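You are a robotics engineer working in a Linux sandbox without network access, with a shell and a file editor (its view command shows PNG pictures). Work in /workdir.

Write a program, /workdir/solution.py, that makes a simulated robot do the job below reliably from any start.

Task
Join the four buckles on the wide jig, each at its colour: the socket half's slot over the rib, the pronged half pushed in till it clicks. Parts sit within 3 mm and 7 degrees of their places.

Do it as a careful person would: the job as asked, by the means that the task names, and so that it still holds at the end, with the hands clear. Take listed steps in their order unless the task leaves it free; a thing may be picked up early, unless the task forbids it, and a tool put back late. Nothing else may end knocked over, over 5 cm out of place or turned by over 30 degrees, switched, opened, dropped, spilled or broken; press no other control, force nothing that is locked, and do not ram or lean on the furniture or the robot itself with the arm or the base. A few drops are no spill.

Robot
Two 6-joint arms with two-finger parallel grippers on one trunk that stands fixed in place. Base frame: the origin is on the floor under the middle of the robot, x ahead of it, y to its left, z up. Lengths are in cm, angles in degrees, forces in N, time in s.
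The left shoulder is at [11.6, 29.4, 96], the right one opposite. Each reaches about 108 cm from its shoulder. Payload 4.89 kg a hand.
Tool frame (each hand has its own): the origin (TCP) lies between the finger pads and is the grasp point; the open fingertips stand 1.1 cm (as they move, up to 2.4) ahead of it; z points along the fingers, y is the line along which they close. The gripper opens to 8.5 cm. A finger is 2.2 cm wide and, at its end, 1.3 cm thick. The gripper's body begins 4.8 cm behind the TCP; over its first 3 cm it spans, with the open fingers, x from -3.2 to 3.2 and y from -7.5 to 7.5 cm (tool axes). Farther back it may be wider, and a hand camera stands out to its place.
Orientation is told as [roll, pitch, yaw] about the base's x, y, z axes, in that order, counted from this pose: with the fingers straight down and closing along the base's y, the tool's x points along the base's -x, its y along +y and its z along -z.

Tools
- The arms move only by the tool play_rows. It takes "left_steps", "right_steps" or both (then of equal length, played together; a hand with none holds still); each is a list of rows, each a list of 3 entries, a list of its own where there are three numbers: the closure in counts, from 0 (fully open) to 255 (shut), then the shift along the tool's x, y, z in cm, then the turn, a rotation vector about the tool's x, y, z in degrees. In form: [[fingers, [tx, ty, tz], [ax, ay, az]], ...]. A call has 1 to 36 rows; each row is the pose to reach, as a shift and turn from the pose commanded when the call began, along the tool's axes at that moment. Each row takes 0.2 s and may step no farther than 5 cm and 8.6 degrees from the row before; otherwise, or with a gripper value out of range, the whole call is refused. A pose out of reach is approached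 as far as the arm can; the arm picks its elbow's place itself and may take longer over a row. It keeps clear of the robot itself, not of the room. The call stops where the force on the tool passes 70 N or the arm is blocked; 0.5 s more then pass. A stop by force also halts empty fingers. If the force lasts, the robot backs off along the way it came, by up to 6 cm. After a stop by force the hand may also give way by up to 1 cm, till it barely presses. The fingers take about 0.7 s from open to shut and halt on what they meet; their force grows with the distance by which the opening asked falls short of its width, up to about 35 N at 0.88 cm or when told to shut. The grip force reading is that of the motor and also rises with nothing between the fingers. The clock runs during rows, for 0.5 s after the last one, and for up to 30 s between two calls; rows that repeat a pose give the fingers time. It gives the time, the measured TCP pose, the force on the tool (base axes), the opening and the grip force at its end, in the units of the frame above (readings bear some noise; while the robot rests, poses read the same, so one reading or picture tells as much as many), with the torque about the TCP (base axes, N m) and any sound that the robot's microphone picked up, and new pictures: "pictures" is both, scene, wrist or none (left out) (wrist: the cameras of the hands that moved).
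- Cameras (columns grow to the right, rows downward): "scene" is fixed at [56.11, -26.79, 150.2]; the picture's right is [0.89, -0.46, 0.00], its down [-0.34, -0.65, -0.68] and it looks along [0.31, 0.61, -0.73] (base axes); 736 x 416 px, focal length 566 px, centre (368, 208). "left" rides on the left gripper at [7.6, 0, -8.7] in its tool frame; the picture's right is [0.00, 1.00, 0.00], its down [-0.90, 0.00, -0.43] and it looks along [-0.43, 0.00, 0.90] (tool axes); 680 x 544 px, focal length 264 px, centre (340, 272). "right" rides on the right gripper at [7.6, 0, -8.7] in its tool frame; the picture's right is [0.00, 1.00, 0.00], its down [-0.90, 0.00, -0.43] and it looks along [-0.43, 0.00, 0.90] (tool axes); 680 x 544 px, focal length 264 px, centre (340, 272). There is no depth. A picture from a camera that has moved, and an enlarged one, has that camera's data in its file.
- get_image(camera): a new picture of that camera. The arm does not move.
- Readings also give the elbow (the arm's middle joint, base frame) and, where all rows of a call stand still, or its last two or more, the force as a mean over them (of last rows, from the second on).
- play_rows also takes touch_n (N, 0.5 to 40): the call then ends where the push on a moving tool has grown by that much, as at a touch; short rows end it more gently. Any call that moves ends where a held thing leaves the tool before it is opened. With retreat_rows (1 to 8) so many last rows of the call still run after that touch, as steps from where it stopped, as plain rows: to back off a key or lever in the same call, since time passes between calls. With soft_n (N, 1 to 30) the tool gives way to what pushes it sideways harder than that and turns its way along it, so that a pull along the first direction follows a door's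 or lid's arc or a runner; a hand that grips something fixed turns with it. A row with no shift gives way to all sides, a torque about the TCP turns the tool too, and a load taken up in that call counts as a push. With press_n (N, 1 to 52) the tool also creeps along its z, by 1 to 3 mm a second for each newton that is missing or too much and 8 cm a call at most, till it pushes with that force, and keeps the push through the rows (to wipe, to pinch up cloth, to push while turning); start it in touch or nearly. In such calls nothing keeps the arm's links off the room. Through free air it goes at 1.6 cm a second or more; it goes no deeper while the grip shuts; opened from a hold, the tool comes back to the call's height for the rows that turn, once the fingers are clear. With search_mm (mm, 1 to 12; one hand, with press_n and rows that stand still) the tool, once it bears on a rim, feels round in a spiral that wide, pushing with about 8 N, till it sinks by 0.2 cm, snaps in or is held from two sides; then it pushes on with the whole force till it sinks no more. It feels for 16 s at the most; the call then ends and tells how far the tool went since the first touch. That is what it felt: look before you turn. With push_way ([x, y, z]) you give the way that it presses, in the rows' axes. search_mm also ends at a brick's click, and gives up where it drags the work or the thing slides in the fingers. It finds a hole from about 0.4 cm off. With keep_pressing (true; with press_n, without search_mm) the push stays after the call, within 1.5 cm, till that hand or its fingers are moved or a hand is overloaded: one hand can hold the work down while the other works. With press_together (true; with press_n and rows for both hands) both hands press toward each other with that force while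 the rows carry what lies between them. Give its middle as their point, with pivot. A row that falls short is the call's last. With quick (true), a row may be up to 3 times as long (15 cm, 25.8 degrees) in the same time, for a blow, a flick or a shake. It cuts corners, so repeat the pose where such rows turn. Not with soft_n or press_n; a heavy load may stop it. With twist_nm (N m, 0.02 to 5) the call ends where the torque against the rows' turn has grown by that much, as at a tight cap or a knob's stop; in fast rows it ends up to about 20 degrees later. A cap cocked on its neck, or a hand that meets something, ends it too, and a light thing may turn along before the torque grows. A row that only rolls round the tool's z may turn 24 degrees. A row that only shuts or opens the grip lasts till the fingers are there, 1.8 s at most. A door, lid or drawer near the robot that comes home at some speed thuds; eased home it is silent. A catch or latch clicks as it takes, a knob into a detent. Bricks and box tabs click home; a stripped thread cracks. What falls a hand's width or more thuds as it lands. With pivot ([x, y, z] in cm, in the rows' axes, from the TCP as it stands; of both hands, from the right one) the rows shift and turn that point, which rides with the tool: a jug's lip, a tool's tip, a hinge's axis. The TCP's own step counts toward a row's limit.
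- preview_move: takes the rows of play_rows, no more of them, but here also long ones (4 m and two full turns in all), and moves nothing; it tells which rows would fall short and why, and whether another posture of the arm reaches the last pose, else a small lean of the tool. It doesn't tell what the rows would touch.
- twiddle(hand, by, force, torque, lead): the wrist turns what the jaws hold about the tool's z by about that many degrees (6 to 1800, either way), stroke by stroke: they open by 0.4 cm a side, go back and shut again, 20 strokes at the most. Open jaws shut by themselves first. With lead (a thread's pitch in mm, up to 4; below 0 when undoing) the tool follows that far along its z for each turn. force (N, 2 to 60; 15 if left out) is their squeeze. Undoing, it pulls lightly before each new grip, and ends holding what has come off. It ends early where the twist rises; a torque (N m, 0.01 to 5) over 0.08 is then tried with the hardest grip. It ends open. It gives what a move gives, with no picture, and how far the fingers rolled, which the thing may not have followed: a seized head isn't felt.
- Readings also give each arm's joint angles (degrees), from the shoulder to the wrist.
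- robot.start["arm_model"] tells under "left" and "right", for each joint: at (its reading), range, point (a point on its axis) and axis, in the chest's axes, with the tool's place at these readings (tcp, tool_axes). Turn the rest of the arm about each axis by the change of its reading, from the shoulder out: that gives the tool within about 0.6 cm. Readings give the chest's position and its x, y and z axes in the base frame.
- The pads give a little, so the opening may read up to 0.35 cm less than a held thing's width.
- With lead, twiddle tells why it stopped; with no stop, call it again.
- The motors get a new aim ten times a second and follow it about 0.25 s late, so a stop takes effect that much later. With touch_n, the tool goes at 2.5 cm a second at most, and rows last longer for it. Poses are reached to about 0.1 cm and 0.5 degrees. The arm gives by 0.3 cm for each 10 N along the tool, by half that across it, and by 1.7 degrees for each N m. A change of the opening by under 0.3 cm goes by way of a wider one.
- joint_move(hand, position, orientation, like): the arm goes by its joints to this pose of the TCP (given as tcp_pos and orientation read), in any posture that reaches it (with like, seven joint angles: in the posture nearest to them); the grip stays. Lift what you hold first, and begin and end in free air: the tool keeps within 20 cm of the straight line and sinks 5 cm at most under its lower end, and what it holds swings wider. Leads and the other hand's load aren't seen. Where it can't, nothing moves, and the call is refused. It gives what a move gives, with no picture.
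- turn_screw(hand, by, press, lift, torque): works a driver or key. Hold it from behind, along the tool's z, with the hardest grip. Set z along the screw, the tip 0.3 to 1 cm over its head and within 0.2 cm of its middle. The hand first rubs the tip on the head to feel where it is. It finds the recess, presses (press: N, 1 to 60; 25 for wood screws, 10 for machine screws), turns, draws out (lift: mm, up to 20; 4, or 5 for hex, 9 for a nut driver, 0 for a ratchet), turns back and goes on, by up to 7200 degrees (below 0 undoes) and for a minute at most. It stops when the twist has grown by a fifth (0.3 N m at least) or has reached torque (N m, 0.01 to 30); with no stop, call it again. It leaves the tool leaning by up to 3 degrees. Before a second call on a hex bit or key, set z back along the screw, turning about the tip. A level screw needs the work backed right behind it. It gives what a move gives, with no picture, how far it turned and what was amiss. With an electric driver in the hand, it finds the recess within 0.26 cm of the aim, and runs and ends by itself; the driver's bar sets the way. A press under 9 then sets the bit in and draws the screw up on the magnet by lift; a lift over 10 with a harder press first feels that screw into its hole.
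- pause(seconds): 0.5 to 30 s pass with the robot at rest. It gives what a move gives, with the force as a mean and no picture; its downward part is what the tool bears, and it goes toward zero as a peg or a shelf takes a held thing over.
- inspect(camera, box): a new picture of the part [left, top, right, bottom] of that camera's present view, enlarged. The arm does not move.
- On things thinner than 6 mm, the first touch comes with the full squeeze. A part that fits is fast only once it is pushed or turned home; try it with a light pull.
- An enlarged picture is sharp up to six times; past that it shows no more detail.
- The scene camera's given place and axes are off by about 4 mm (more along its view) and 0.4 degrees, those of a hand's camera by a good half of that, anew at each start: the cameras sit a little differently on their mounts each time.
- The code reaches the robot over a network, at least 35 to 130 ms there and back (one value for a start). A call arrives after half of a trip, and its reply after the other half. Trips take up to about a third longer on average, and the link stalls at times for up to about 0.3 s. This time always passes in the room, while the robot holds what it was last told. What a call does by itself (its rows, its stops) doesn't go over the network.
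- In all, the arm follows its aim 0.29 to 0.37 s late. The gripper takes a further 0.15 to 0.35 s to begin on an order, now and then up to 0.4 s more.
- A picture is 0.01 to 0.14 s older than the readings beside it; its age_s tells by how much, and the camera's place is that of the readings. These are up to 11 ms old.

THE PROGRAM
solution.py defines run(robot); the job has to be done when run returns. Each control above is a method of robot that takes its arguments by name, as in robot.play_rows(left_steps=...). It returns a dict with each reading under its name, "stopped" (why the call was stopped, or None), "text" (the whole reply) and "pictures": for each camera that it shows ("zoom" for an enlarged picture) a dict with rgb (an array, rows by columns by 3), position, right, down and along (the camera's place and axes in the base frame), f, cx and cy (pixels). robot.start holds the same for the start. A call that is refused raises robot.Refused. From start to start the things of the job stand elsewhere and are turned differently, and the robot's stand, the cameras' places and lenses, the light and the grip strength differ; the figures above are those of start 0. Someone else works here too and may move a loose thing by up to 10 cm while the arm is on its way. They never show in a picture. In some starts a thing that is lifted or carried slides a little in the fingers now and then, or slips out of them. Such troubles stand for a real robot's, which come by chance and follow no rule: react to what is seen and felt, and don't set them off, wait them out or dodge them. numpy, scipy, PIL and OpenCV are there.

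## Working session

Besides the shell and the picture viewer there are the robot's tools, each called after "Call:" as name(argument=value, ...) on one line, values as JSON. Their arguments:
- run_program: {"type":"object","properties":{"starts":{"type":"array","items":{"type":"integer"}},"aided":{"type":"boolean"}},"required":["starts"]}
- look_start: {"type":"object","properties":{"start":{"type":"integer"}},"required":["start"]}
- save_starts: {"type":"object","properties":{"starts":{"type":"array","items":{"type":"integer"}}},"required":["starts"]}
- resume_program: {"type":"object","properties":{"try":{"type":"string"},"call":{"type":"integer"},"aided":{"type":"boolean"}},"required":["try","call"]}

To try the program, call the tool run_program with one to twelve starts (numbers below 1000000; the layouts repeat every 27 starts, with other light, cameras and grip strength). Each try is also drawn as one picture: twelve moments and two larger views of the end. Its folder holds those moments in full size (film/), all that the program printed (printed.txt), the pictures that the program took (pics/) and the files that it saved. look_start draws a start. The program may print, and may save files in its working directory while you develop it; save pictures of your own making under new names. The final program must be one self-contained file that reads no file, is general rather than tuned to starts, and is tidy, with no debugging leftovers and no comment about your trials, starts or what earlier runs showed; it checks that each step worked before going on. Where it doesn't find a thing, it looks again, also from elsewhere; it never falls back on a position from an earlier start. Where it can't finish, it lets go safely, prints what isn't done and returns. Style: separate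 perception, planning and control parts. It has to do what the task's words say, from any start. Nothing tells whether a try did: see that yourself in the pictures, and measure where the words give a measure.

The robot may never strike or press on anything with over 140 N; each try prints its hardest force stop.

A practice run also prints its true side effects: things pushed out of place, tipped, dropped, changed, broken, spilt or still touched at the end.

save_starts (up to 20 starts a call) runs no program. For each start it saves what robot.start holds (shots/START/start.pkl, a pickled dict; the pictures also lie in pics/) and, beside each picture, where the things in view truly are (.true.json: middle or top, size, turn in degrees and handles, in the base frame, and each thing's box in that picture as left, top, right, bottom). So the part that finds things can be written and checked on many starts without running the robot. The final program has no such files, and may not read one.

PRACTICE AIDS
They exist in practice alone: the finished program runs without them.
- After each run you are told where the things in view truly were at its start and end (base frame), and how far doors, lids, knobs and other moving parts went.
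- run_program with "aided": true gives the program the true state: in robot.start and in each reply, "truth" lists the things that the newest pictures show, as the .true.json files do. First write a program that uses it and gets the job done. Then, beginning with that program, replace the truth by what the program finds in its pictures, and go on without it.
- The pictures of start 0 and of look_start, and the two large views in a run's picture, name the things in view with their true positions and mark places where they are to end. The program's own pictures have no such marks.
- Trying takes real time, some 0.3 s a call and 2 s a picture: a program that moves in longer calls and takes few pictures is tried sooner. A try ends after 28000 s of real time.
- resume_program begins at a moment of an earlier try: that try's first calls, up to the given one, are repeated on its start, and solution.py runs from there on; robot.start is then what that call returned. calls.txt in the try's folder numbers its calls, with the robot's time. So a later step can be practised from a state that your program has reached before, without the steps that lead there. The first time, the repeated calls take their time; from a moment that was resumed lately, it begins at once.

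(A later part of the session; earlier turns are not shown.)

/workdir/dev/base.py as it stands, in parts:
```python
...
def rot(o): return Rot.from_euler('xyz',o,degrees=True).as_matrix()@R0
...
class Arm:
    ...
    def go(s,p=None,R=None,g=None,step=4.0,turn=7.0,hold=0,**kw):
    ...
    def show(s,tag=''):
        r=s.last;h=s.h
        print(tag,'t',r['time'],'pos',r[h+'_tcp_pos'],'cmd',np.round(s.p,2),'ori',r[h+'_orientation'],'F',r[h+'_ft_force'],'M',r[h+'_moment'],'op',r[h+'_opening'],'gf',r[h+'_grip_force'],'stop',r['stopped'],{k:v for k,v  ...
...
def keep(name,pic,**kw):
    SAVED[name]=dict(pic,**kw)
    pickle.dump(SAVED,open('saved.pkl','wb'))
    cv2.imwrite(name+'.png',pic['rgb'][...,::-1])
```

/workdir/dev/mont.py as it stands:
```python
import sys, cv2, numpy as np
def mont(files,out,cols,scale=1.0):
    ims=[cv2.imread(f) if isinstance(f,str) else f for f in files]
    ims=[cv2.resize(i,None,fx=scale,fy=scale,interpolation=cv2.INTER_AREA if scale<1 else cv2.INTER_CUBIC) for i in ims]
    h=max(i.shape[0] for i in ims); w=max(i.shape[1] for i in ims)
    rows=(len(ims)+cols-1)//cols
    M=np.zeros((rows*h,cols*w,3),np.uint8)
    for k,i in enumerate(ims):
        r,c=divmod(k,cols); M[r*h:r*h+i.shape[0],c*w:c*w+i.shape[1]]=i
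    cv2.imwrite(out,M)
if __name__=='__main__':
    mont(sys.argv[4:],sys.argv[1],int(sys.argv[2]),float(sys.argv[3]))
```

Call:
run_program(starts=[8], aided=true)

```text
start 8: the program ran to its end; ended at 12 s after 9 calls; force stops 0; side effects: none; picture: runs/004_start8/film.png
truly, at the start (base frame, cm): buckle socket half middle [77.4, 18.8, 74.6], turned -49.0 degrees; buckle socket half middle [83.8, 48.6, 74.6], turned -78.0 degrees; buckle socket half middle [88.2, 5.5, 74.6], turned -94.0 degrees; buckle socket half middle [79.8, 32.2, 74.6], turned -82.0 degrees; buckle prong half middle [67.2, 30.3, 74.6], turned -84.0 degrees; buckle prong half middle [67.5, 13.3, 74.6], turned -117.0 degrees; buckle prong half middle [66.7, 39.4, 74.6], turned -53.0 degrees; buckle prong half middle [68.6, 22.0, 74.6], turned -79.0 degrees; large lock plunger middle [73.4, -13.7, 76.1], turned -90.0 degrees; large lock plunger middle [73.4, -21.2, 76.1], turned -90.0 degrees; large lock plunger middle [73.4, -28.7, 76.1], turned -90.0 degrees; large lock shell middle [82.4, -13.7, 76.4], turned -90.0 degrees; lock parts board middle [77.8, -21.2, 75.6], turned -90.0 degrees; large lock shell middle [82.4, -21.2, 76.4], turned -90.0 degrees; large lock shell middle [82.4, -28.7, 76.4], turned -90.0 degrees
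truly, at the end (base frame, cm): buckle socket half middle [77.4, 18.8, 74.6], turned -49.0 degrees; buckle socket half middle [83.8, 48.6, 74.6], turned -78.0 degrees; buckle socket half middle [88.2, 5.5, 74.6], turned -94.0 degrees; buckle socket half middle [79.8, 32.2, 74.6], turned -82.0 degrees; buckle prong half middle [67.2, 30.3, 74.6], turned -84.0 degrees; buckle prong half middle [67.5, 13.3, 74.6], turned -117.0 degrees; buckle prong half middle [66.7, 39.4, 74.6], turned -53.0 degrees; buckle prong half middle [68.6, 22.0, 74.6], turned -79.0 degrees; large lock plunger middle [73.4, -13.7, 76.1], turned -90.0 degrees; large lock plunger middle [73.4, -21.2, 76.1], turned -90.0 degrees; large lock shell middle [82.4, -13.7, 76.4], turned -90.0 degrees; large lock plunger middle [73.4, -28.7, 76.1], turned -90.0 degrees; lock parts board middle [77.8, -21.2, 75.6], turned -90.0 degrees; large lock shell middle [82.4, -21.2, 76.4], turned -90.0 degrees; large lock shell middle [82.4, -28.7, 76.4], turned -90.0 degrees
74.6], 'size': [3.4, 1.2, 5.3], 'yaw': -84.0, 'tilt': 90, 'foot_top_z': [74.0, 75.2]}, {'name': 'buckle prong half', 'centre': [67.5, 13.3, 74.6], 'size': [3.9, 1.2, 5.6], 'yaw': -117.0, 'tilt': 90, 'foot_top_z': [74.0, 75.2]}, {'name': 'buckle prong half', 'centre': [66.7, 39.4, 74.6], 'size': [4.7, 1.2, 6.0], 'yaw': -53.0, 'tilt': 90, 'foot_top_z': [74.0, 75.2]}, {'name': 'buckle prong half', 'centre': [68.6, 22.0, 74.6], 'size': [5.4, 1.2, 6.3], 'yaw': -79.0, 'tilt': 90, 'foot_top_z': [74.0, 75.2]}, {'name': 'leaflet', 'centre': [113.8, 29.0, 87.3], 'size': [42.0, 19.3, 26.5], 'yaw': -86.0, 'tilt': 0, 'foot_top_z': [74.0, 100.5]}, {'name': 'large lock plunger', 'centre': [73.4, -13.7, 76.1], 'size': [3.1, 0.6, 2.4], 'yaw': -90.0, 'tilt':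 0, 'foot_top_z': [74.9, 77.3]}, {'name': 'large lock plunger', 'centre': [73.4, -21.2, 76.1], 'size': [3.1, 0.6, 2.4], 'yaw': -90.0, 'tilt': 0, 'foot_top_z': [74.9, 77.3]}, {'name': 'large lock plunger', 'centre': [73.4, -28.7, 76.1], 'size': [3.1, 0.6, 2.4], 'yaw': -90.0, 'tilt': 0, 'foot_top_z': [74.9, 77.3]}, {'name': 'large lock shell', 'centre': [82.4, -13.7, 76.4], 'size': [4.2, 1.3, 2.8], 'yaw': -90.0, 'tilt': 0, 'foot_top_z': [75.0, 77.8]}, {'name': 'lock parts board', 'centre': [77.8, -21.2, 75.6], 'size': [22.0, 12.8, 3.2], 'yaw': -90.0, 'tilt': 0, 'foot_top_z': [74.0, 77.1]}, {'name': 'large lock shell', 'centre': [82.4, -21.2, 76.4], 'size': [4.2, 1.3, 2.8], 'yaw': -90.0, 'tilt': 0, 'foot_top_z': [75.0, 77.8]}, {'name': 'large lock shell', 'centre': [82.4, -28.7, 76.4], 'size': [4.2, 1.3, 2.8], 'yaw': -90.0, 'tilt': 0, 'foot_top_z': [75.0, 77.8]}]
 t 5.9 pos [84.93, 28.03, 83.98] cmd [85. 28. 84.] ori [0.0, 15.0, -0.1] F [0.5, -0.3, -0.9] M [-0.02, -0.02, 0.02] op 8.51 gf 0.0 stop None {}
 t 7.8 pos [84.91, 28.06, 91.98] cmd [85. 28. 92.] ori [-0.1, -15.0, -0.1] F [-0.9, -0.5, 0.3] M [0.01, 0.01, 0.01] op 8.51 gf 0.2 stop None {}
 t 9.4 pos [78.83, 32.02, 82.1] cmd [79. 32. 82.] ori [0.1, 0.0, -0.1] F [0.2, 0.0, -0.2] M [-0.01, -0.01, -0.01] op 8.51 gf 0.1 stop None {}
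3.78 times; it has an f, cx and cy of its own
 t 11.3 pos [67.88, 22.08, 81.91] cmd [68. 22. 82.] ori [0.2, -0.1, -0.1] F [0.2, 0.1, -1.1] M [0.0, -0.03, 0.01] op 8.51 gf 0.0 stop None {}
{'position': array([60.28, 22.06, 90.53]), 'right': array([0.0015, 1.    , 0.0016]), 'down': array([ 0.9026, -0.0022,  0.4304]), 'along': array([ 4.304e-01,  8.000e-04, -9.026e-01]), 'f': 996.0, 'cx': 340.0, 'cy': 347.6, 'age_s': 0.111, 'rgb': (544, 680, 3)}
```

```bash
cd /workdir; ls runs/004_start8 runs/004_start8/*/; cat runs/004_start8/calls.txt | cut -c1-300; grep -v "^\[{" runs/004_start8/printed.txt | cut -c1-400; cd runs/004_start8; python3 ../../dev/mont.py ../../dev/m1.png 3 1 card.png a.png b.png c.png d.png e.png; python3 ../../dev/mont.py ../../dev/m2.png 3 1 e_z.png f.png f_z.png
```

```text
runs/004_start8:
a.png
b.png
c.png
calls.txt
card.png
d.png
e.png
e_z.png
f.png
f_z.png
film
film.png
pics
printed.txt
saved.pkl
solution.py

runs/004_start8/film/:
00_0s.png
01_0s.png
02_6s.png
03_6s.png
04_6s.png
05_6s.png
06_11s.png
07_11s.png
08_11s.png
09_11s.png
10_12s.png
11_12s.png

runs/004_start8/pics/:
000_left.json
000_left.png
000_right.json
000_right.png
000_scene.json
000_scene.png
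001_zoom.json
001_zoom.png
002_left.json
002_left.png
003_left.json
003_left.png
004_left.json
004_left.png
006_left.json
006_left.png
007_left.json
007_left.png
008_zoom.json
008_zoom.png
009_left.json
009_left.png
011_zoom.json
011_zoom.png
1 0.1 s inspect
2 2.5 s play_rows
3 4.4 s play_rows
4 5.9 s play_rows
5 7.8 s play_rows
6 9.4 s play_rows
7 9.7 s inspect
8 11.3 s play_rows
9 11.5 s inspect
dict_keys(['stopped', 'text', 'time', 'left_tcp_pos', 'left_orientation', 'left_ft_force', 'left_moment', 'left_opening', 'left_grip_force', 'left_joint angles', 'left_elbow', 'right_tcp_pos', 'right_orientation', 'right_ft_force', 'right_moment', 'right_opening', 'right_grip_force', 'right_joint angles', 'right_elbow', 'chest position', 'chest axes', 'truth', 'pictures', 'arm_model'])
3.20 times; it has an f, cx and cy of its own
time: 2.5
left_tcp_pos: [70.16, 29.97, 99.94]
left_orientation: [0.1, 0.1, -0.1]
left_ft_force: [-0.3, 0.7, -0.2]
left_moment: [-0.01, 0.01, 0.03]
left_opening: 8.51
left_grip_force: 0.0
left_joint angles: [-1.2, 22.6, 0.0, 83.9, 106.4, 90.1, -1.3]
left_elbow: [22.24, 41.47, 135.16]
right_tcp_pos: [55.16, -10.11, 105.73]
right_orientation: [0.1, 0.0, -0.1]
right_ft_force: [-0.5, 0.8, -0.9]
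right_moment: [0.04, -0.01, -0.03]
right_opening: 8.54
right_grip_force: 0.1
right_joint angles: [19.8, 11.6, 0.0, 89.7, 101.4, 90.0, 19.8]
right_elbow: [13.76, -38.65, 137.58]
left joints allow a turn about the tool's z of: [170.0, -170.0]
chest position: [0.02, -0.0, 96.0]
chest axes: [[1.0, -0.0001, 0.0], [0.0001, 1.0, -0.0001], [0.0, 0.0001, 1.0]]
dict_keys(['stopped', 'text', 'time', 'left_tcp_pos', 'left_orientation', 'left_ft_force', 'left_moment', 'left_opening', 'left_grip_force', 'left_joint angles', 'left_elbow', 'right_tcp_pos', 'right_orientation', 'right_ft_force', 'right_moment', 'right_opening', 'right_grip_force', 'right_joint angles', 'right_elbow', "left joints allow a turn about the tool's z of", 'chest position', 'chest axe
 t 4.4 pos [84.98, 27.94, 87.9] cmd [85. 28. 88.] ori [0.1, 0.1, -0.1] F [0.0, 0.1, -0.5] M [0.0, -0.01, -0.02] op 8.51 gf 0.1 stop None {}
 t 5.9 pos [84.93, 28.03, 83.98] cmd [85. 28. 84.] ori [0.0, 15.0, -0.1] F [0.5, -0.3, -0.9] M [-0.02, -0.02, 0.02] op 8.51 gf 0.0 stop None {}
 t 7.8 pos [84.91, 28.06, 91.98] cmd [85. 28. 92.] ori [-0.1, -15.0, -0.1] F [-0.9, -0.5, 0.3] M [0.01, 0.01, 0.01] op 8.51 gf 0.2 stop None {}
 t 9.4 pos [78.83, 32.02, 82.1] cmd [79. 32. 82.] ori [0.1, 0.0, -0.1] F [0.2, 0.0, -0.2] M [-0.01, -0.01, -0.01] op 8.51 gf 0.1 stop None {}
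3.78 times; it has an f, cx and cy of its own
 t 11.3 pos [67.88, 22.08, 81.91] cmd [68. 22. 82.] ori [0.2, -0.1, -0.1] F [0.2, 0.1, -1.1] M [0.0, -0.03, 0.01] op 8.51 gf 0.0 stop None {}
{'position': array([60.28, 22.06, 90.53]), 'right': array([0.0015, 1.    , 0.0016]), 'down': array([ 0.9026, -0.0022,  0.4304]), 'along': array([ 4.304e-01,  8.000e-04, -9.026e-01]), 'f': 996.0, 'cx': 340.0, 'cy': 347.6, 'age_s': 0.111, 'rgb': (544, 680, 3)}
```

View /workdir/dev/m1.png

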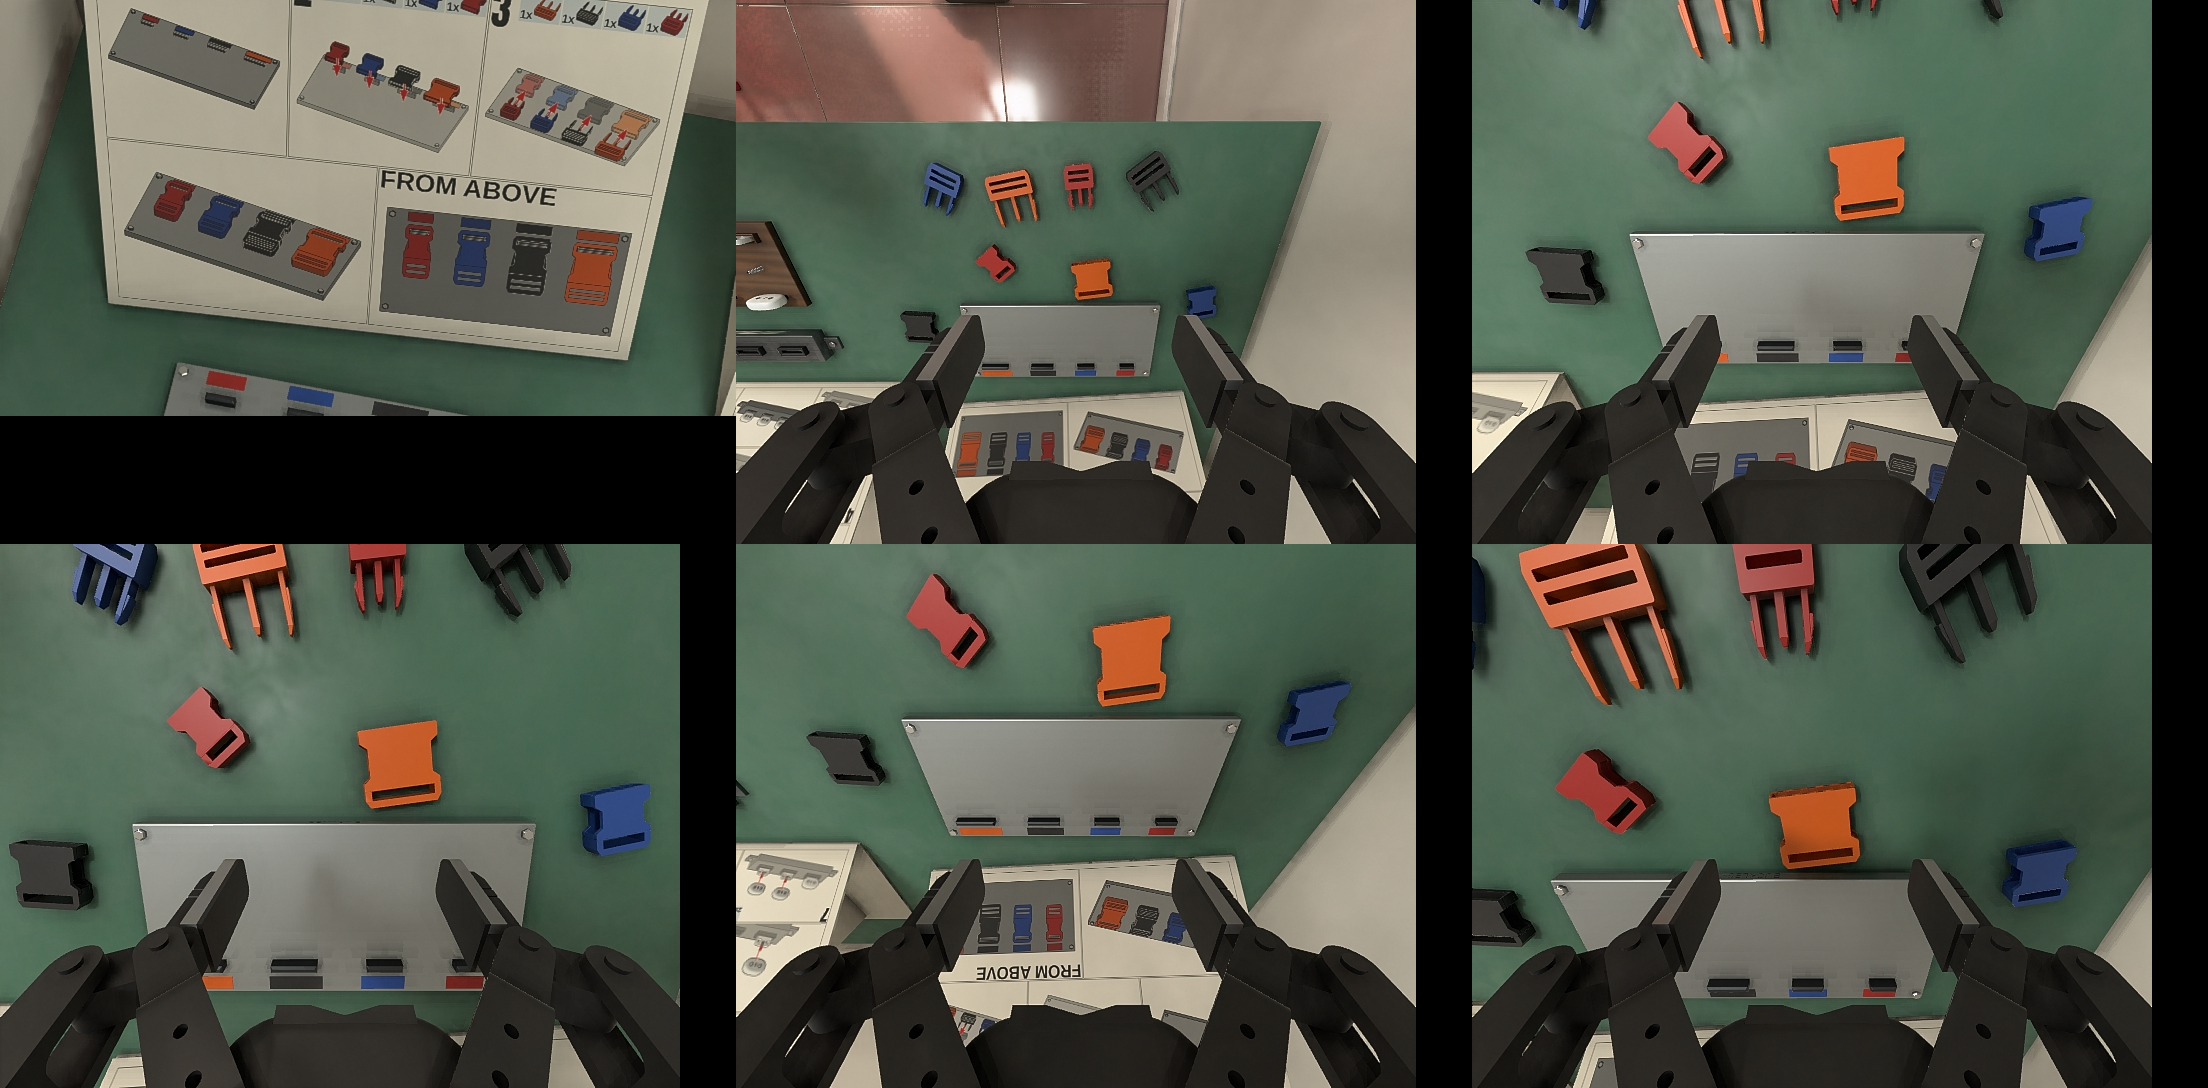

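View /workdir/dev/m2.png

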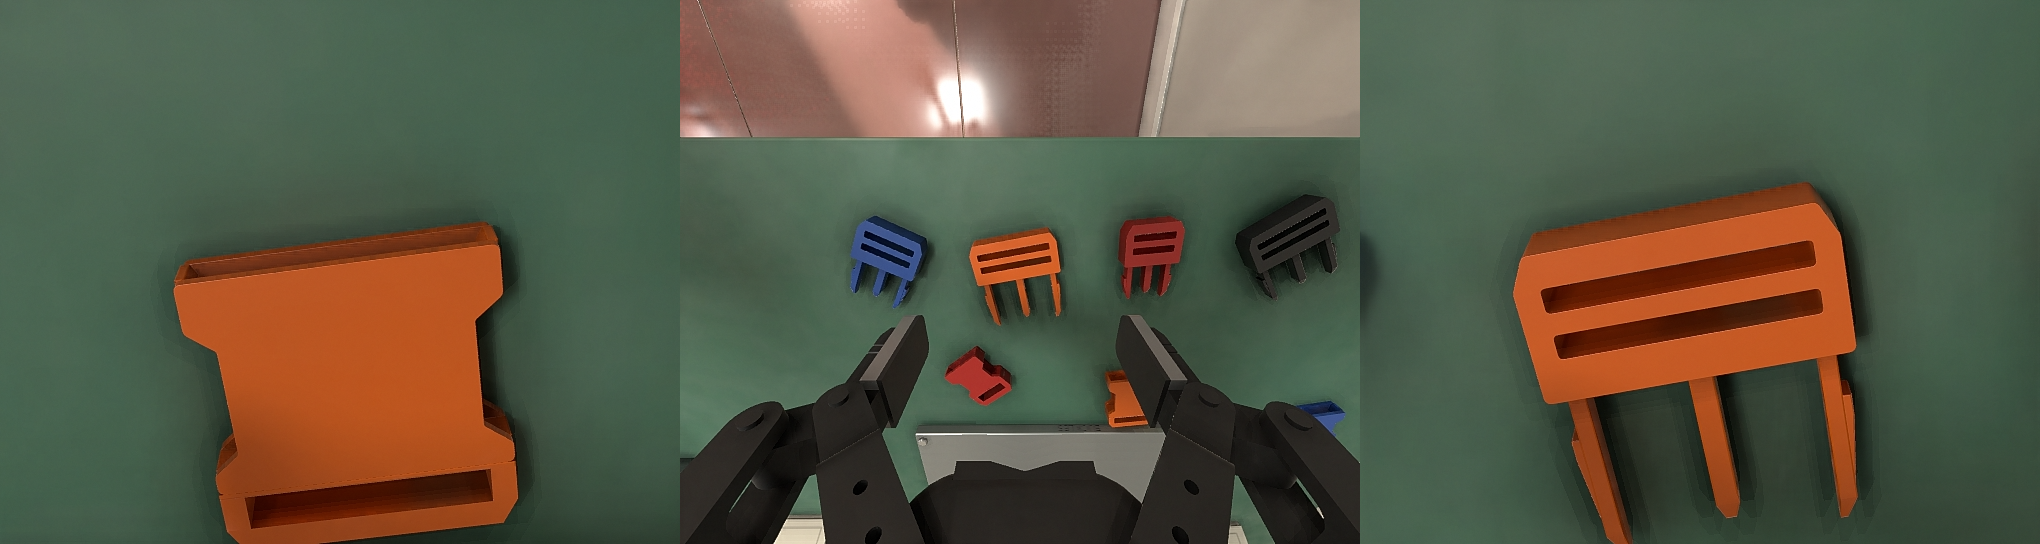

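```bash
cd /workdir; cat >> dev/base.py <<'E'
def proj(pic,P):
    d=np.asarray(P,float)-pic['position']; z=d@pic['along']
    return np.stack([pic['cx']+pic['f']*(d@pic['right'])/z, pic['cy']+pic['f']*(d@pic['down'])/z],-1)
def handcam(p,R,f=263.7):
    return dict(position=p+R@[7.6,0,-8.7],right=R@[0,1,0],down=R@[-.9024,0,-.431],along=R@[-.431,0,.9024],f=f,cx=340,cy=272)
def zoom(a,name,T,rad,**kw):
    c=handcam(a.p,a.R); u=proj(c,T); r=rad*c['f']/((np.array(T)-c['position'])@c['along'])
    r=max(r,46); w=r*1.25
    x=np.clip(u[0],w,680-w); y=np.clip(u[1],r,544-r)
    res=a.r.inspect(camera=a.h,box=[int(x-w),int(y-r),int(x+w),int(y+r)])
    keep(name,res['pictures']['zoom'],tcp=a.last[a.h+'_tcp_pos'],ori=a.last[a.h+'_orientation'],**kw)
    return res['pictures']['zoom']
E
cat > dev/e2.py <<'E'
def run(robot):
    a=Arm(robot,'left')
    a.go([70,30,90])
    parts=[t for t in robot.start['truth'] if 'buckle' in t['name']]
    for t in parts:
        c=np.array(t['centre']); nm=t['name'][7]+str(int(t['size'][0]*10))
        views=[(0,0,0,80),(0,0,7.6,79),(55,-10,9,79),(-55,-10,9,79)]
        if t['name'][7]=='p': views+=[(150,-10,9,79)]
        for k,(dy,pit,back,z) in enumerate(views):
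            yaw=dy
            R=rot([0,0,yaw])@np.eye(3); R=Rot.from_euler('z',yaw,degrees=True).as_matrix()@rot([0,pit,0])
            fw=np.array([np.cos(np.radians(yaw)),np.sin(np.radians(yaw)),0])
            cam=c-fw*back
            p=cam-R@[7.6,0,-8.7]; p[2]=z
            if p[1]>48 and abs(dy)<100: 
                if dy!=0: continue
            if np.hypot(p[0]-6,p[1]-42)>91.5: continue
            if dy==150 and c[1]>35: continue
            a.go(p,R,hold=1)
            zoom(a,f'{nm}_{k}',c,3.9,part=t)
            if dy==150: a.go([p[0],p[1],82],rot([0,0,50]))
    a.go([80,28,84],rot([0,0,0]))
    for k,y in enumerate([18.5,25.5,32,37.5]):
        a.go([92,y,80],rot([0,0,0]),hold=1); zoom(a,f'rib{k}_0',[95.5,y,75],3.2)
        a.go([92,y,78],rot([0,-22,0]),hold=1); zoom(a,f'rib{k}_1',[95.5,y,75],3.2)
    for k,(p,o) in enumerate([([90,28,84],[0,12,0]),([88,28,92],[0,5,0]),([92,32,80],[0,0,-60]),([91,28,82],[0,0,40]),([85,28,95],[0,-10,0]),([86,28,90],[0,0,80]),([86,28,90],[0,0,-80])]):
        r=a.go(p,rot(o),hold=1,pictures='wrist'); a.show(); keep(f'jig{k}',r['pictures']['left'],tcp=r['left_tcp_pos'],ori=r['left_orientation'])
        if k in(2,3): zoom(a,f'ribside{k}',[95.5,32 if k==3 else 25.5,75],4)
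E
cat dev/base.py dev/e2.py > solution.py
```

```text
(no output)
```

Call:
run_program(starts=[8], aided=true)

```text
start 8: the program ran to its end; ended at 127 s after 94 calls; force stops 1, the hardest at 70 N; side effects: none; picture: runs/005_start8/film.png
truly, at the start (base frame, cm): buckle socket half middle [77.4, 18.8, 74.6], turned -49.0 degrees; buckle socket half middle [83.8, 48.6, 74.6], turned -78.0 degrees; buckle socket half middle [88.2, 5.5, 74.6], turned -94.0 degrees; buckle socket half middle [79.8, 32.2, 74.6], turned -82.0 degrees; buckle prong half middle [67.2, 30.3, 74.6], turned -84.0 degrees; buckle prong half middle [67.5, 13.3, 74.6], turned -117.0 degrees; buckle prong half middle [66.7, 39.4, 74.6], turned -53.0 degrees; buckle prong half middle [68.6, 22.0, 74.6], turned -79.0 degrees; large lock plunger middle [73.4, -13.7, 76.1], turned -90.0 degrees; large lock plunger middle [73.4, -21.2, 76.1], turned -90.0 degrees; large lock plunger middle [73.4, -28.7, 76.1], turned -90.0 degrees; large lock shell middle [82.4, -13.7, 76.4], turned -90.0 degrees; lock parts board middle [77.8, -21.2, 75.6], turned -90.0 degrees; large lock shell middle [82.4, -21.2, 76.4], turned -90.0 degrees; large lock shell middle [82.4, -28.7, 76.4], turned -90.0 degrees
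truly, at the end (base frame, cm): buckle socket half middle [77.4, 18.8, 74.6], turned -49.0 degrees; buckle socket half middle [83.8, 48.6, 74.6], turned -78.0 degrees; buckle socket half middle [88.2, 5.5, 74.6], turned -94.0 degrees; buckle socket half middle [79.1, 30.4, 74.6], turned -149.0 degrees; buckle prong half middle [67.2, 30.3, 74.6], turned -84.0 degrees; buckle prong half middle [67.6, 13.2, 74.6], turned -117.0 degrees; buckle prong half middle [66.7, 39.4, 74.6], turned -53.0 degrees; buckle prong half middle [69.0, 21.8, 74.6], turned -77.0 degrees; large lock plunger middle [73.4, -13.7, 76.1], turned -90.0 degrees; large lock plunger middle [73.4, -21.2, 76.1], turned -90.0 degrees; large lock plunger middle [73.4, -28.7, 76.1], turned -90.0 degrees; large lock shell middle [82.4, -13.7, 76.4], turned -90.0 degrees; lock parts board middle [77.8, -21.2, 75.6], turned -90.0 degrees; large lock shell middle [82.4, -21.2, 76.4], turned -90.0 degrees; leaflet middle [113.8, 29.0, 87.3], turned -86.0 degrees; large lock shell middle [82.4, -28.7, 76.4], turned -90.0 degrees
 t 108.1 pos [67.02, 28.85, 80.62] cmd [90. 28. 84.] ori [-3.8, -7.9, -167.4] F [-0.2, 0.3, -0.5] M [0.01, 0.03, 0.02] op 8.52 gf 0.1 stop None {}
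 t 109.8 pos [71.66, 29.43, 87.47] cmd [88. 28. 92.] ori [-3.7, -14.8, -167.0] F [0.0, 0.7, -0.4] M [-0.01, -0.02, 0.01] op 8.52 gf 0.1 stop None {}
 t 111.2 pos [70.66, 28.64, 86.2] cmd [92. 32. 80.] ori [-1.6, -15.6, -175.1] F [0.1, -1.1, -0.3] M [0.03, -0.02, 0.0] op 8.52 gf 0.0 stop None {}
 t 115.5 pos [68.17, 31.18, 88.99] cmd [91. 28. 82.] ori [-15.4, 4.1, -75.7] F [0.9, -0.3, 0.4] M [-0.04, -0.03, 0.0] op 8.52 gf 0.1 stop None {}
 t 118.3 pos [74.24, 36.62, 100.72] cmd [85. 28. 95.] ori [-14.8, -16.2, -111.8] F [0.2, 0.1, 1.0] M [-0.01, 0.0, 0.0] op 8.52 gf 0.0 stop None {}
 t 121.8 pos [72.37, 35.75, 96.14] cmd [86. 28. 90.] ori [-9.3, 12.9, -36.2] F [0.1, -0.2, 0.5] M [0.02, 0.0, 0.0] op 8.52 gf 0.0 stop None {}
 t 126.8 pos [72.43, 35.58, 96.11] cmd [86. 28. 90.] ori [-3.2, -15.6, -169.7] F [0.7, 0.5, -0.7] M [0.02, 0.0, 0.0] op 8.52 gf 0.0 stop None {}
```

```bash
cd /workdir; python3 - <<'E'
import pickle,numpy as np
S=pickle.load(open('runs/005_start8/saved.pkl','rb'))
for k,v in S.items(): print(k,v['tcp'],v['ori'],round(v['f']))
E
tr '\n' ';' < runs/005_start8/calls.txt | cut -c1-2500
```

```text
s34_0 [84.96, 18.77, 79.82] [0.1, 0.0, -0.1] 883
s34_1 [77.24, 18.84, 78.9] [0.0, -0.1, -0.1] 1048
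s34_2 [77.32, 18.82, 78.98] [0.2, -10.1, 54.9] 1024
s34_3 [77.39, 18.85, 78.93] [0.2, -9.8, -54.8] 1024
s39_0 [88.67, 42.79, 79.74] [-0.7, -1.5, -10.4] 906
s39_1 [87.64, 42.8, 79.47] [-0.9, -1.4, -8.8] 924
s47_1 [88.27, 5.84, 78.96] [0.0, 0.0, 0.2] 1048
s47_2 [88.36, 5.86, 78.99] [0.1, -10.0, 55.2] 1024
s47_3 [88.33, 5.76, 79.04] [0.3, -10.0, -54.8] 1024
s54_0 [87.35, 32.62, 79.9] [-0.1, 0.0, 0.3] 883
s54_1 [79.63, 32.62, 78.97] [0.0, -0.1, 0.3] 1048
s54_2 [79.79, 32.48, 79.02] [0.0, -9.8, 55.1] 1024
s54_3 [79.84, 32.52, 78.94] [0.1, -10.0, -54.7] 1024
p34_0 [74.87, 30.54, 80.03] [-0.1, -0.1, 0.1] 883
p34_1 [67.29, 30.56, 79.08] [-0.1, -0.1, 0.1] 1048
p34_2 [67.29, 30.53, 78.99] [0.1, -10.1, 55.2] 1024
p34_3 [67.27, 30.52, 79.03] [-0.2, -9.8, -54.7] 1024
p34_4 [67.32, 30.26, 78.98] [-0.5, -10.1, -173.7] 1024
p39_0 [67.31, 30.14, 78.96] [-1.0, -10.1, -174.1] 883
p39_1 [74.22, 30.86, 76.81] [-1.1, -9.8, -173.6] 1048
p39_2 [74.54, 30.87, 76.81] [-9.1, -14.6, -117.0] 1024
p39_3 [74.62, 30.78, 76.74] [-1.2, -19.7, -172.9] 1024
p39_4 [74.54, 30.67, 76.73] [-1.7, -19.7, -173.2] 1024
p47_0 [74.22, 30.21, 76.89] [-1.7, -19.7, -173.7] 883
p47_1 [79.49, 30.65, 75.35] [-0.9, -20.5, -174.3] 1420
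p47_2 [79.54, 30.62, 75.35] [-0.9, -20.4, -174.3] 1024
p47_3 [79.55, 30.61, 75.35] [-0.9, -20.4, -174.4] 1024
p54_0 [60.29, 30.89, 79.58] [-8.9, -4.9, -119.3] 883
p54_1 [63.68, 37.43, 78.23] [-9.0, -5.0, -119.4] 1048
p54_2 [63.72, 37.51, 78.1] [-9.2, -5.5, -63.7] 1024
p54_3 [63.74, 37.36, 78.04] [-2.8, -19.8, -166.7] 1024
p54_4 [63.76, 37.25, 78.03] [-2.9, -19.8, -166.6] 1024
rib0_0 [61.92, 37.71, 78.25] [-3.9, -19.8, -166.8] 1458
rib0_1 [61.23, 37.66, 76.48] [-4.9, -41.8, -164.7] 1328
rib1_0 [63.32, 30.87, 77.78] [-3.9, -19.9, -166.6] 1458
rib1_1 [62.59, 30.79, 75.93] [-4.9, -41.7, -164.7] 1328
rib2_0 [64.58, 24.4, 77.37] [-3.7, -19.9, -166.7] 1458
rib2_1 [63.93, 24.4, 75.8] [-4.3, -41.9, -165.2] 1328
rib3_0 [65.87, 18.97, 77.09] [-3.8, -19.9, -166.5] 1458
rib3_1 [65.77, 18.78, 76.58] [-0.4, -41.0, -166.9] 1328
jig0 [67.02, 28.85, 80.62] [-3.8, -7.9, -167.4] 264
jig1 [71.66, 29.43, 87.47] [-3.7, -14.8, -167.0] 264
jig2 [70.66, 28.64, 86.2] [-1.6, -15.6, -175.1] 264
ribside2 [70.66, 28.64, 86.2] [-1.6, -15.6, -175.1] 1281
jig3 [68.17, 31.18, 88.99] [-15.4, 4.1, -75.7] 264
ribside3 [68.17, 31.18, 88.99] [-15.4, 4.1, -75.7] 1358
jig4 [74.24, 36.62, 100.72] [-14.8, -16.2, -111.8] 264
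jig5 [72.37, 35.75, 96.14] [-9.3, 12.9, -36.2] 264
jig6 [72.43, 35.58, 96.11] [-3.2, -15.6, -169.7] 264
1 2.6 s play_rows;2 4.8 s play_rows;3 5.0 s inspect;4 6.4 s play_rows;5 6.6 s inspect;6 9.2 s play_rows;7 9.4 s inspect;8 13.6 s play_rows;9 13.8 s inspect;10 16.3 s play_rows;11 16.4 s inspect;12 17.6 s play_rows;13 17.7 s inspect;14 20.8 s play_rows;15 20.9 s inspect;16 23.6 s play_rows;17 23.8 s inspect;18 28.1 s play_rows;19 28.2 s inspect;20 30.9 s play_rows;21 31.0 s inspect;22 32.6 s play_rows;23 32.8 s inspect;24 35.4 s play_rows;25 35.6 s inspect;26 39.9 s play_rows;27 40.0 s inspect;28 42.7 s play_rows;29 42.8 s inspect;30 44.3 s play_rows;31 44.4 s inspect;32 47.1 s play_rows;33 47.2 s inspect;34 51.5 s play_rows;35 51.7 s inspect;36 56.4 s play_rows;37 56.5 s inspect;38 57.6 s play_rows;39 58.6 s play_rows;40 58.8 s inspect;41 61.2 s play_rows;42 61.3 s inspect;43 64.9 s play_rows;44 65.0 s inspect;45 67.7 s play_rows;46 67.9 s inspect;47 69.0 s play_rows;48 69.1 s inspect;49 70.2 s play_rows;50 71.2 s play_rows;51 71.3 s inspect;52 72.8 s play_rows;53 72.9 s inspect;54 74.0 s play_rows;55 74.2 s inspect;56 75.3 s play_rows;57 75.4 s inspect;58 78.2 s play_rows;59 78.3 s inspect;60 79.8 s play_rows;61 79.9 s inspect;62 82.7 s play_rows;63 82.8 s inspect;64 86.9 s play_rows;65 87.1 s inspect;66 88.2 s play_rows;67 88.3 s inspect;68 89.4 s play_rows;69 90.4 s play_rows;70 91.4 s play_rows;71 91.6 s inspect;72 93.6 s play_rows;73 93.7 s inspect;74 95.6 s play_rows;75 95.7 s inspect;76 97.7 s play_rows;77 97.8 s inspect;78 99.7 s play_rows;79 99.8 s inspect;80 101.7 s play_rows;81 101.9 s inspect;82 103.8 s play_rows;83 103.9 s inspect;84 105.9 s play_rows;85 106.0 s inspect;86 108.1 s play_rows;87 109.8 s play_rows;88 111.2 s play_rows;89 111.4 s inspect;90 115.5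 s play_rows;91 115.9 s inspect;92 118.3 s play_rows;93 121.8 s play_rows;94 126.8 s play_rows;
```

View /workdir/runs/005_start8/film.png

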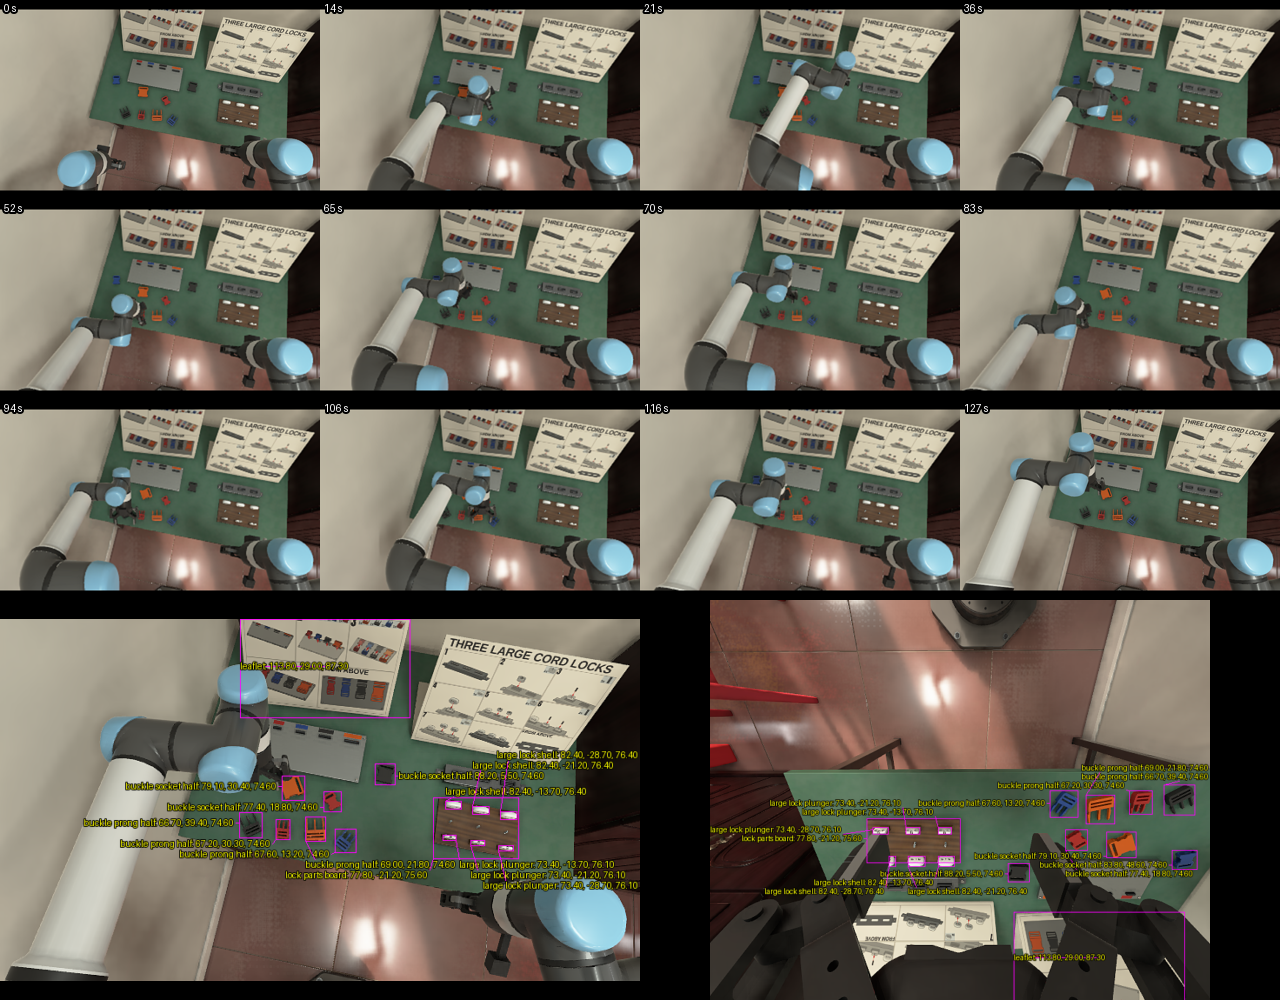

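```bash
cd /workdir; python3 - <<'E'
import pickle,json,numpy as np
for i in range(27):
    T={}
    for c in ['scene','left','right']:
        for t in json.load(open(f'shots/{i}/pics/000_{c}.true.json'))['things']:
            T[(t['name'],tuple(t['centre']))]=t
    b=[t for t in T.values() if t['name']=='lock parts board']
    if not b: print(i,'none'); continue
    b=b[0]; a=np.radians(b['yaw']+90); R=np.array([[np.cos(a),-np.sin(a)],[np.sin(a),np.cos(a)]])
    o=np.array(b['centre'][:2])-R@[77.8,-21.2]
    print(i,np.round(o,1),b['yaw']+90,' '.join(f"{t['name'][7]}{t['size'][0]}({(R.T@(t['centre'][:2]-o))[0]:.0f},{(R.T@(t['centre'][:2]-o))[1]:.0f};{t['yaw']-b['yaw']:.0f})" for k,t in T.items() if 'buckle' in k[0]))
E
cd runs/005_start8; python3 ../../dev/mont.py ../../dev/m1.png 4 0.75 s34_0.png s34_1.png s34_2.png s34_3.png s54_0.png s54_1.png s54_2.png s54_3.png p34_0.png p34_1.png p34_2.png p34_4.png
```

```text
0 [0. 0.] 0.0 s3.4(80,24;15) s3.9(82,44;16) s4.7(86,5;37) s5.4(80,33;-23) p3.4(70,31;3) p3.9(80,16;-18) p4.7(74,51;5) p5.4(70,23;-16)
1 [7.1 7.1] -45.0 s3.4(79,21;14) s3.9(86,47;-16) s4.7(86,7;-29) s5.4(81,33;-1) p3.4(72,30;-26) p3.9(67,10;-35) p4.7(69,48;-20) p5.4(65,20;0)
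2 [3.6 3.5] -45.0 s3.4(78,26;6) s3.9(86,46;14) s4.7(91,6;32) s5.4(78,34;0) p3.4(71,35;7) p3.9(68,11;-39) p4.7(75,51;29) p5.4(69,25;-32)
3 [0. 0.] 0.0 s3.4(78,22;0) s3.9(78,48;33) s4.7(91,4;-9) s5.4(80,34;7) p3.4(71,33;-6) p3.9(77,9;-29) p4.7(67,41;10) p5.4(66,24;-5)
4 [7.1 7.1] -45.0 s3.4(79,25;16) s3.9(79,41;-7) s4.7(82,7;-21) s5.4(76,32;3) p3.4(68,30;-5) p3.9(68,8;-32) p4.7(77,52;-30) p5.4(69,22;21)
5 [7.1 7.1] -45.0 s3.4(75,20;26) s3.9(76,46;3) s4.7(79,7;-29) s5.4(77,34;12) p3.4(66,32;-15) p3.9(71,7;8) p4.7(66,39;16) p5.4(67,24;0)
6 [7.1 7.1] -45.0 s3.4(74,24;-23) s3.9(79,41;21) s4.7(88,7;15) s5.4(78,34;12) p3.4(68,32;28) p3.9(76,5;7) p4.7(73,49;-15) p5.4(66,21;1)
7 [7.1 7.1] -45.0 s3.4(81,24;-7) s3.9(84,50;27) s4.7(81,10;-36) s5.4(77,31;4) p3.4(69,38;-11) p3.9(72,4;4) p4.7(69,45;20) p5.4(66,25;-9)
8 [0. 0.] 0.0 s3.4(77,19;41) s3.9(84,49;12) s4.7(88,6;-4) s5.4(80,32;8) p3.4(67,30;6) p3.9(68,13;-27) p4.7(67,39;37) p5.4(69,22;11)
9 [10.6 10.6] -45.0 s3.4(75,23;-11) s3.9(79,48;17) s4.7(83,8;5) s5.4(76,30;-4) p3.4(77,39;-4) p3.9(66,8;3) p4.7(69,43;1) p5.4(67,21;-7)
10 [10.6 10.6] -45.0 s3.4(81,25;28) s3.9(75,45;1) s4.7(76,13;-22) s5.4(78,34;24) p3.4(69,35;6) p3.9(70,4;-2) p4.7(67,42;-11) p5.4(68,22;-17)
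11 [7.1 7.1] -45.0 s3.4(80,19;-8) s3.9(83,49;-4) s4.7(87,8;-33) s5.4(78,34;5) p3.4(68,30;-28) p3.9(75,6;-33) p4.7(69,46;-31) p5.4(69,22;-10)
12 [7.1 7.1] -45.0 s3.4(78,21;-7) s3.9(80,40;1) s4.7(78,14;32) s5.4(79,33;-3) p3.4(72,42;27) p3.9(74,5;-13) p4.7(77,50;16) p5.4(68,25;-11)
13 [0. 0.] 0.0 s3.4(80,23;22) s3.9(86,45;6) s4.7(77,9;24) s5.4(81,30;-6) p3.4(80,39;-12) p3.9(68,10;-15) p4.7(68,40;-19) p5.4(70,21;-5)
14 [-0.  0.] -45.0 s3.4(79,22;24) s3.9(78,40;13) s4.7(81,12;2) s5.4(80,31;1) p3.4(69,31;28) p3.9(69,11;11) p4.7(80,49;14) p5.4(69,24;-7)
15 [-0.  0.] -45.0 s3.4(79,15;-8) s3.9(76,43;16) s4.7(78,7;38) s5.4(81,29;2) p3.4(69,36;23) p3.9(66,12;-5) p4.7(80,52;11) p5.4(68,23;-23)
16 [7.1 7.1] -45.0 s3.4(77,19;4) s3.9(88,45;6) s4.7(88,5;22) s5.4(78,30;14) p3.4(68,34;4) p3.9(71,12;-21) p4.7(69,45;10) p5.4(66,23;6)
17 [7.1 7.1] -45.0 s3.4(77,23;12) s3.9(90,50;26) s4.7(81,15;-24) s5.4(81,30;-9) p3.4(67,39;28) p3.9(73,4;23) p4.7(73,49;17) p5.4(68,25;11)
18 [7.1 7.1] -45.0 s3.4(79,23;11) s3.9(89,50;10) s4.7(78,10;4) s5.4(76,32;20) p3.4(79,41;3) p3.9(68,9;13) p4.7(66,39;14) p5.4(67,21;15)
19 [0. 0.] 0.0 s3.4(77,22;-6) s3.9(80,48;18) s4.7(81,7;-33) s5.4(77,34;7) p3.4(69,32;9) p3.9(80,16;-21) p4.7(68,40;28) p5.4(68,25;-13)
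20 [7.1 7.1] -45.0 s3.4(80,15;-29) s3.9(75,42;-26) s4.7(88,5;-19) s5.4(78,32;30) p3.4(67,40;-22) p3.9(69,13;-19) p4.7(77,51;-11) p5.4(69,23;-1)
21 [-0.  0.] -45.0 s3.4(78,23;8) s3.9(88,46;9) s4.7(80,15;25) s5.4(78,30;2) p3.4(81,42;11) p3.9(68,7;15) p4.7(67,42;-11) p5.4(68,24;12)
22 [7.1 7.1] -45.0 s3.4(78,18;11) s3.9(71,40;-19) s4.7(83,6;9) s5.4(76,31;-16) p3.4(65,29;-5) p3.9(71,7;-37) p4.7(80,48;-6) p5.4(69,22;-4)
23 [7.1 7.1] -45.0 s3.4(77,23;17) s3.9(78,46;-18) s4.7(77,14;-5) s5.4(80,34;-22) p3.4(71,30;28) p3.9(74,3;-18) p4.7(69,47;12) p5.4(68,23;3)
24 [7.1 7.1] -45.0 s3.4(80,22;-18) s3.9(88,48;3) s4.7(77,14;1) s5.4(79,34;3) p3.4(74,41;8) p3.9(76,6;31) p4.7(70,49;21) p5.4(70,25;-6)
25 [-0.  0.] -45.0 s3.4(75,21;4) s3.9(88,47;35) s4.7(89,8;16) s5.4(76,32;16) p3.4(68,31;-34) p3.9(78,9;-1) p4.7(80,52;-8) p5.4(67,22;-12)
26 [7.1 7.1] -45.0 s3.4(77,16;23) s3.9(79,48;8) s4.7(87,8;9) s5.4(79,30;19) p3.4(79,39;7) p3.9(72,4;-42) p4.7(70,48;-16) p5.4(70,23;6)
```

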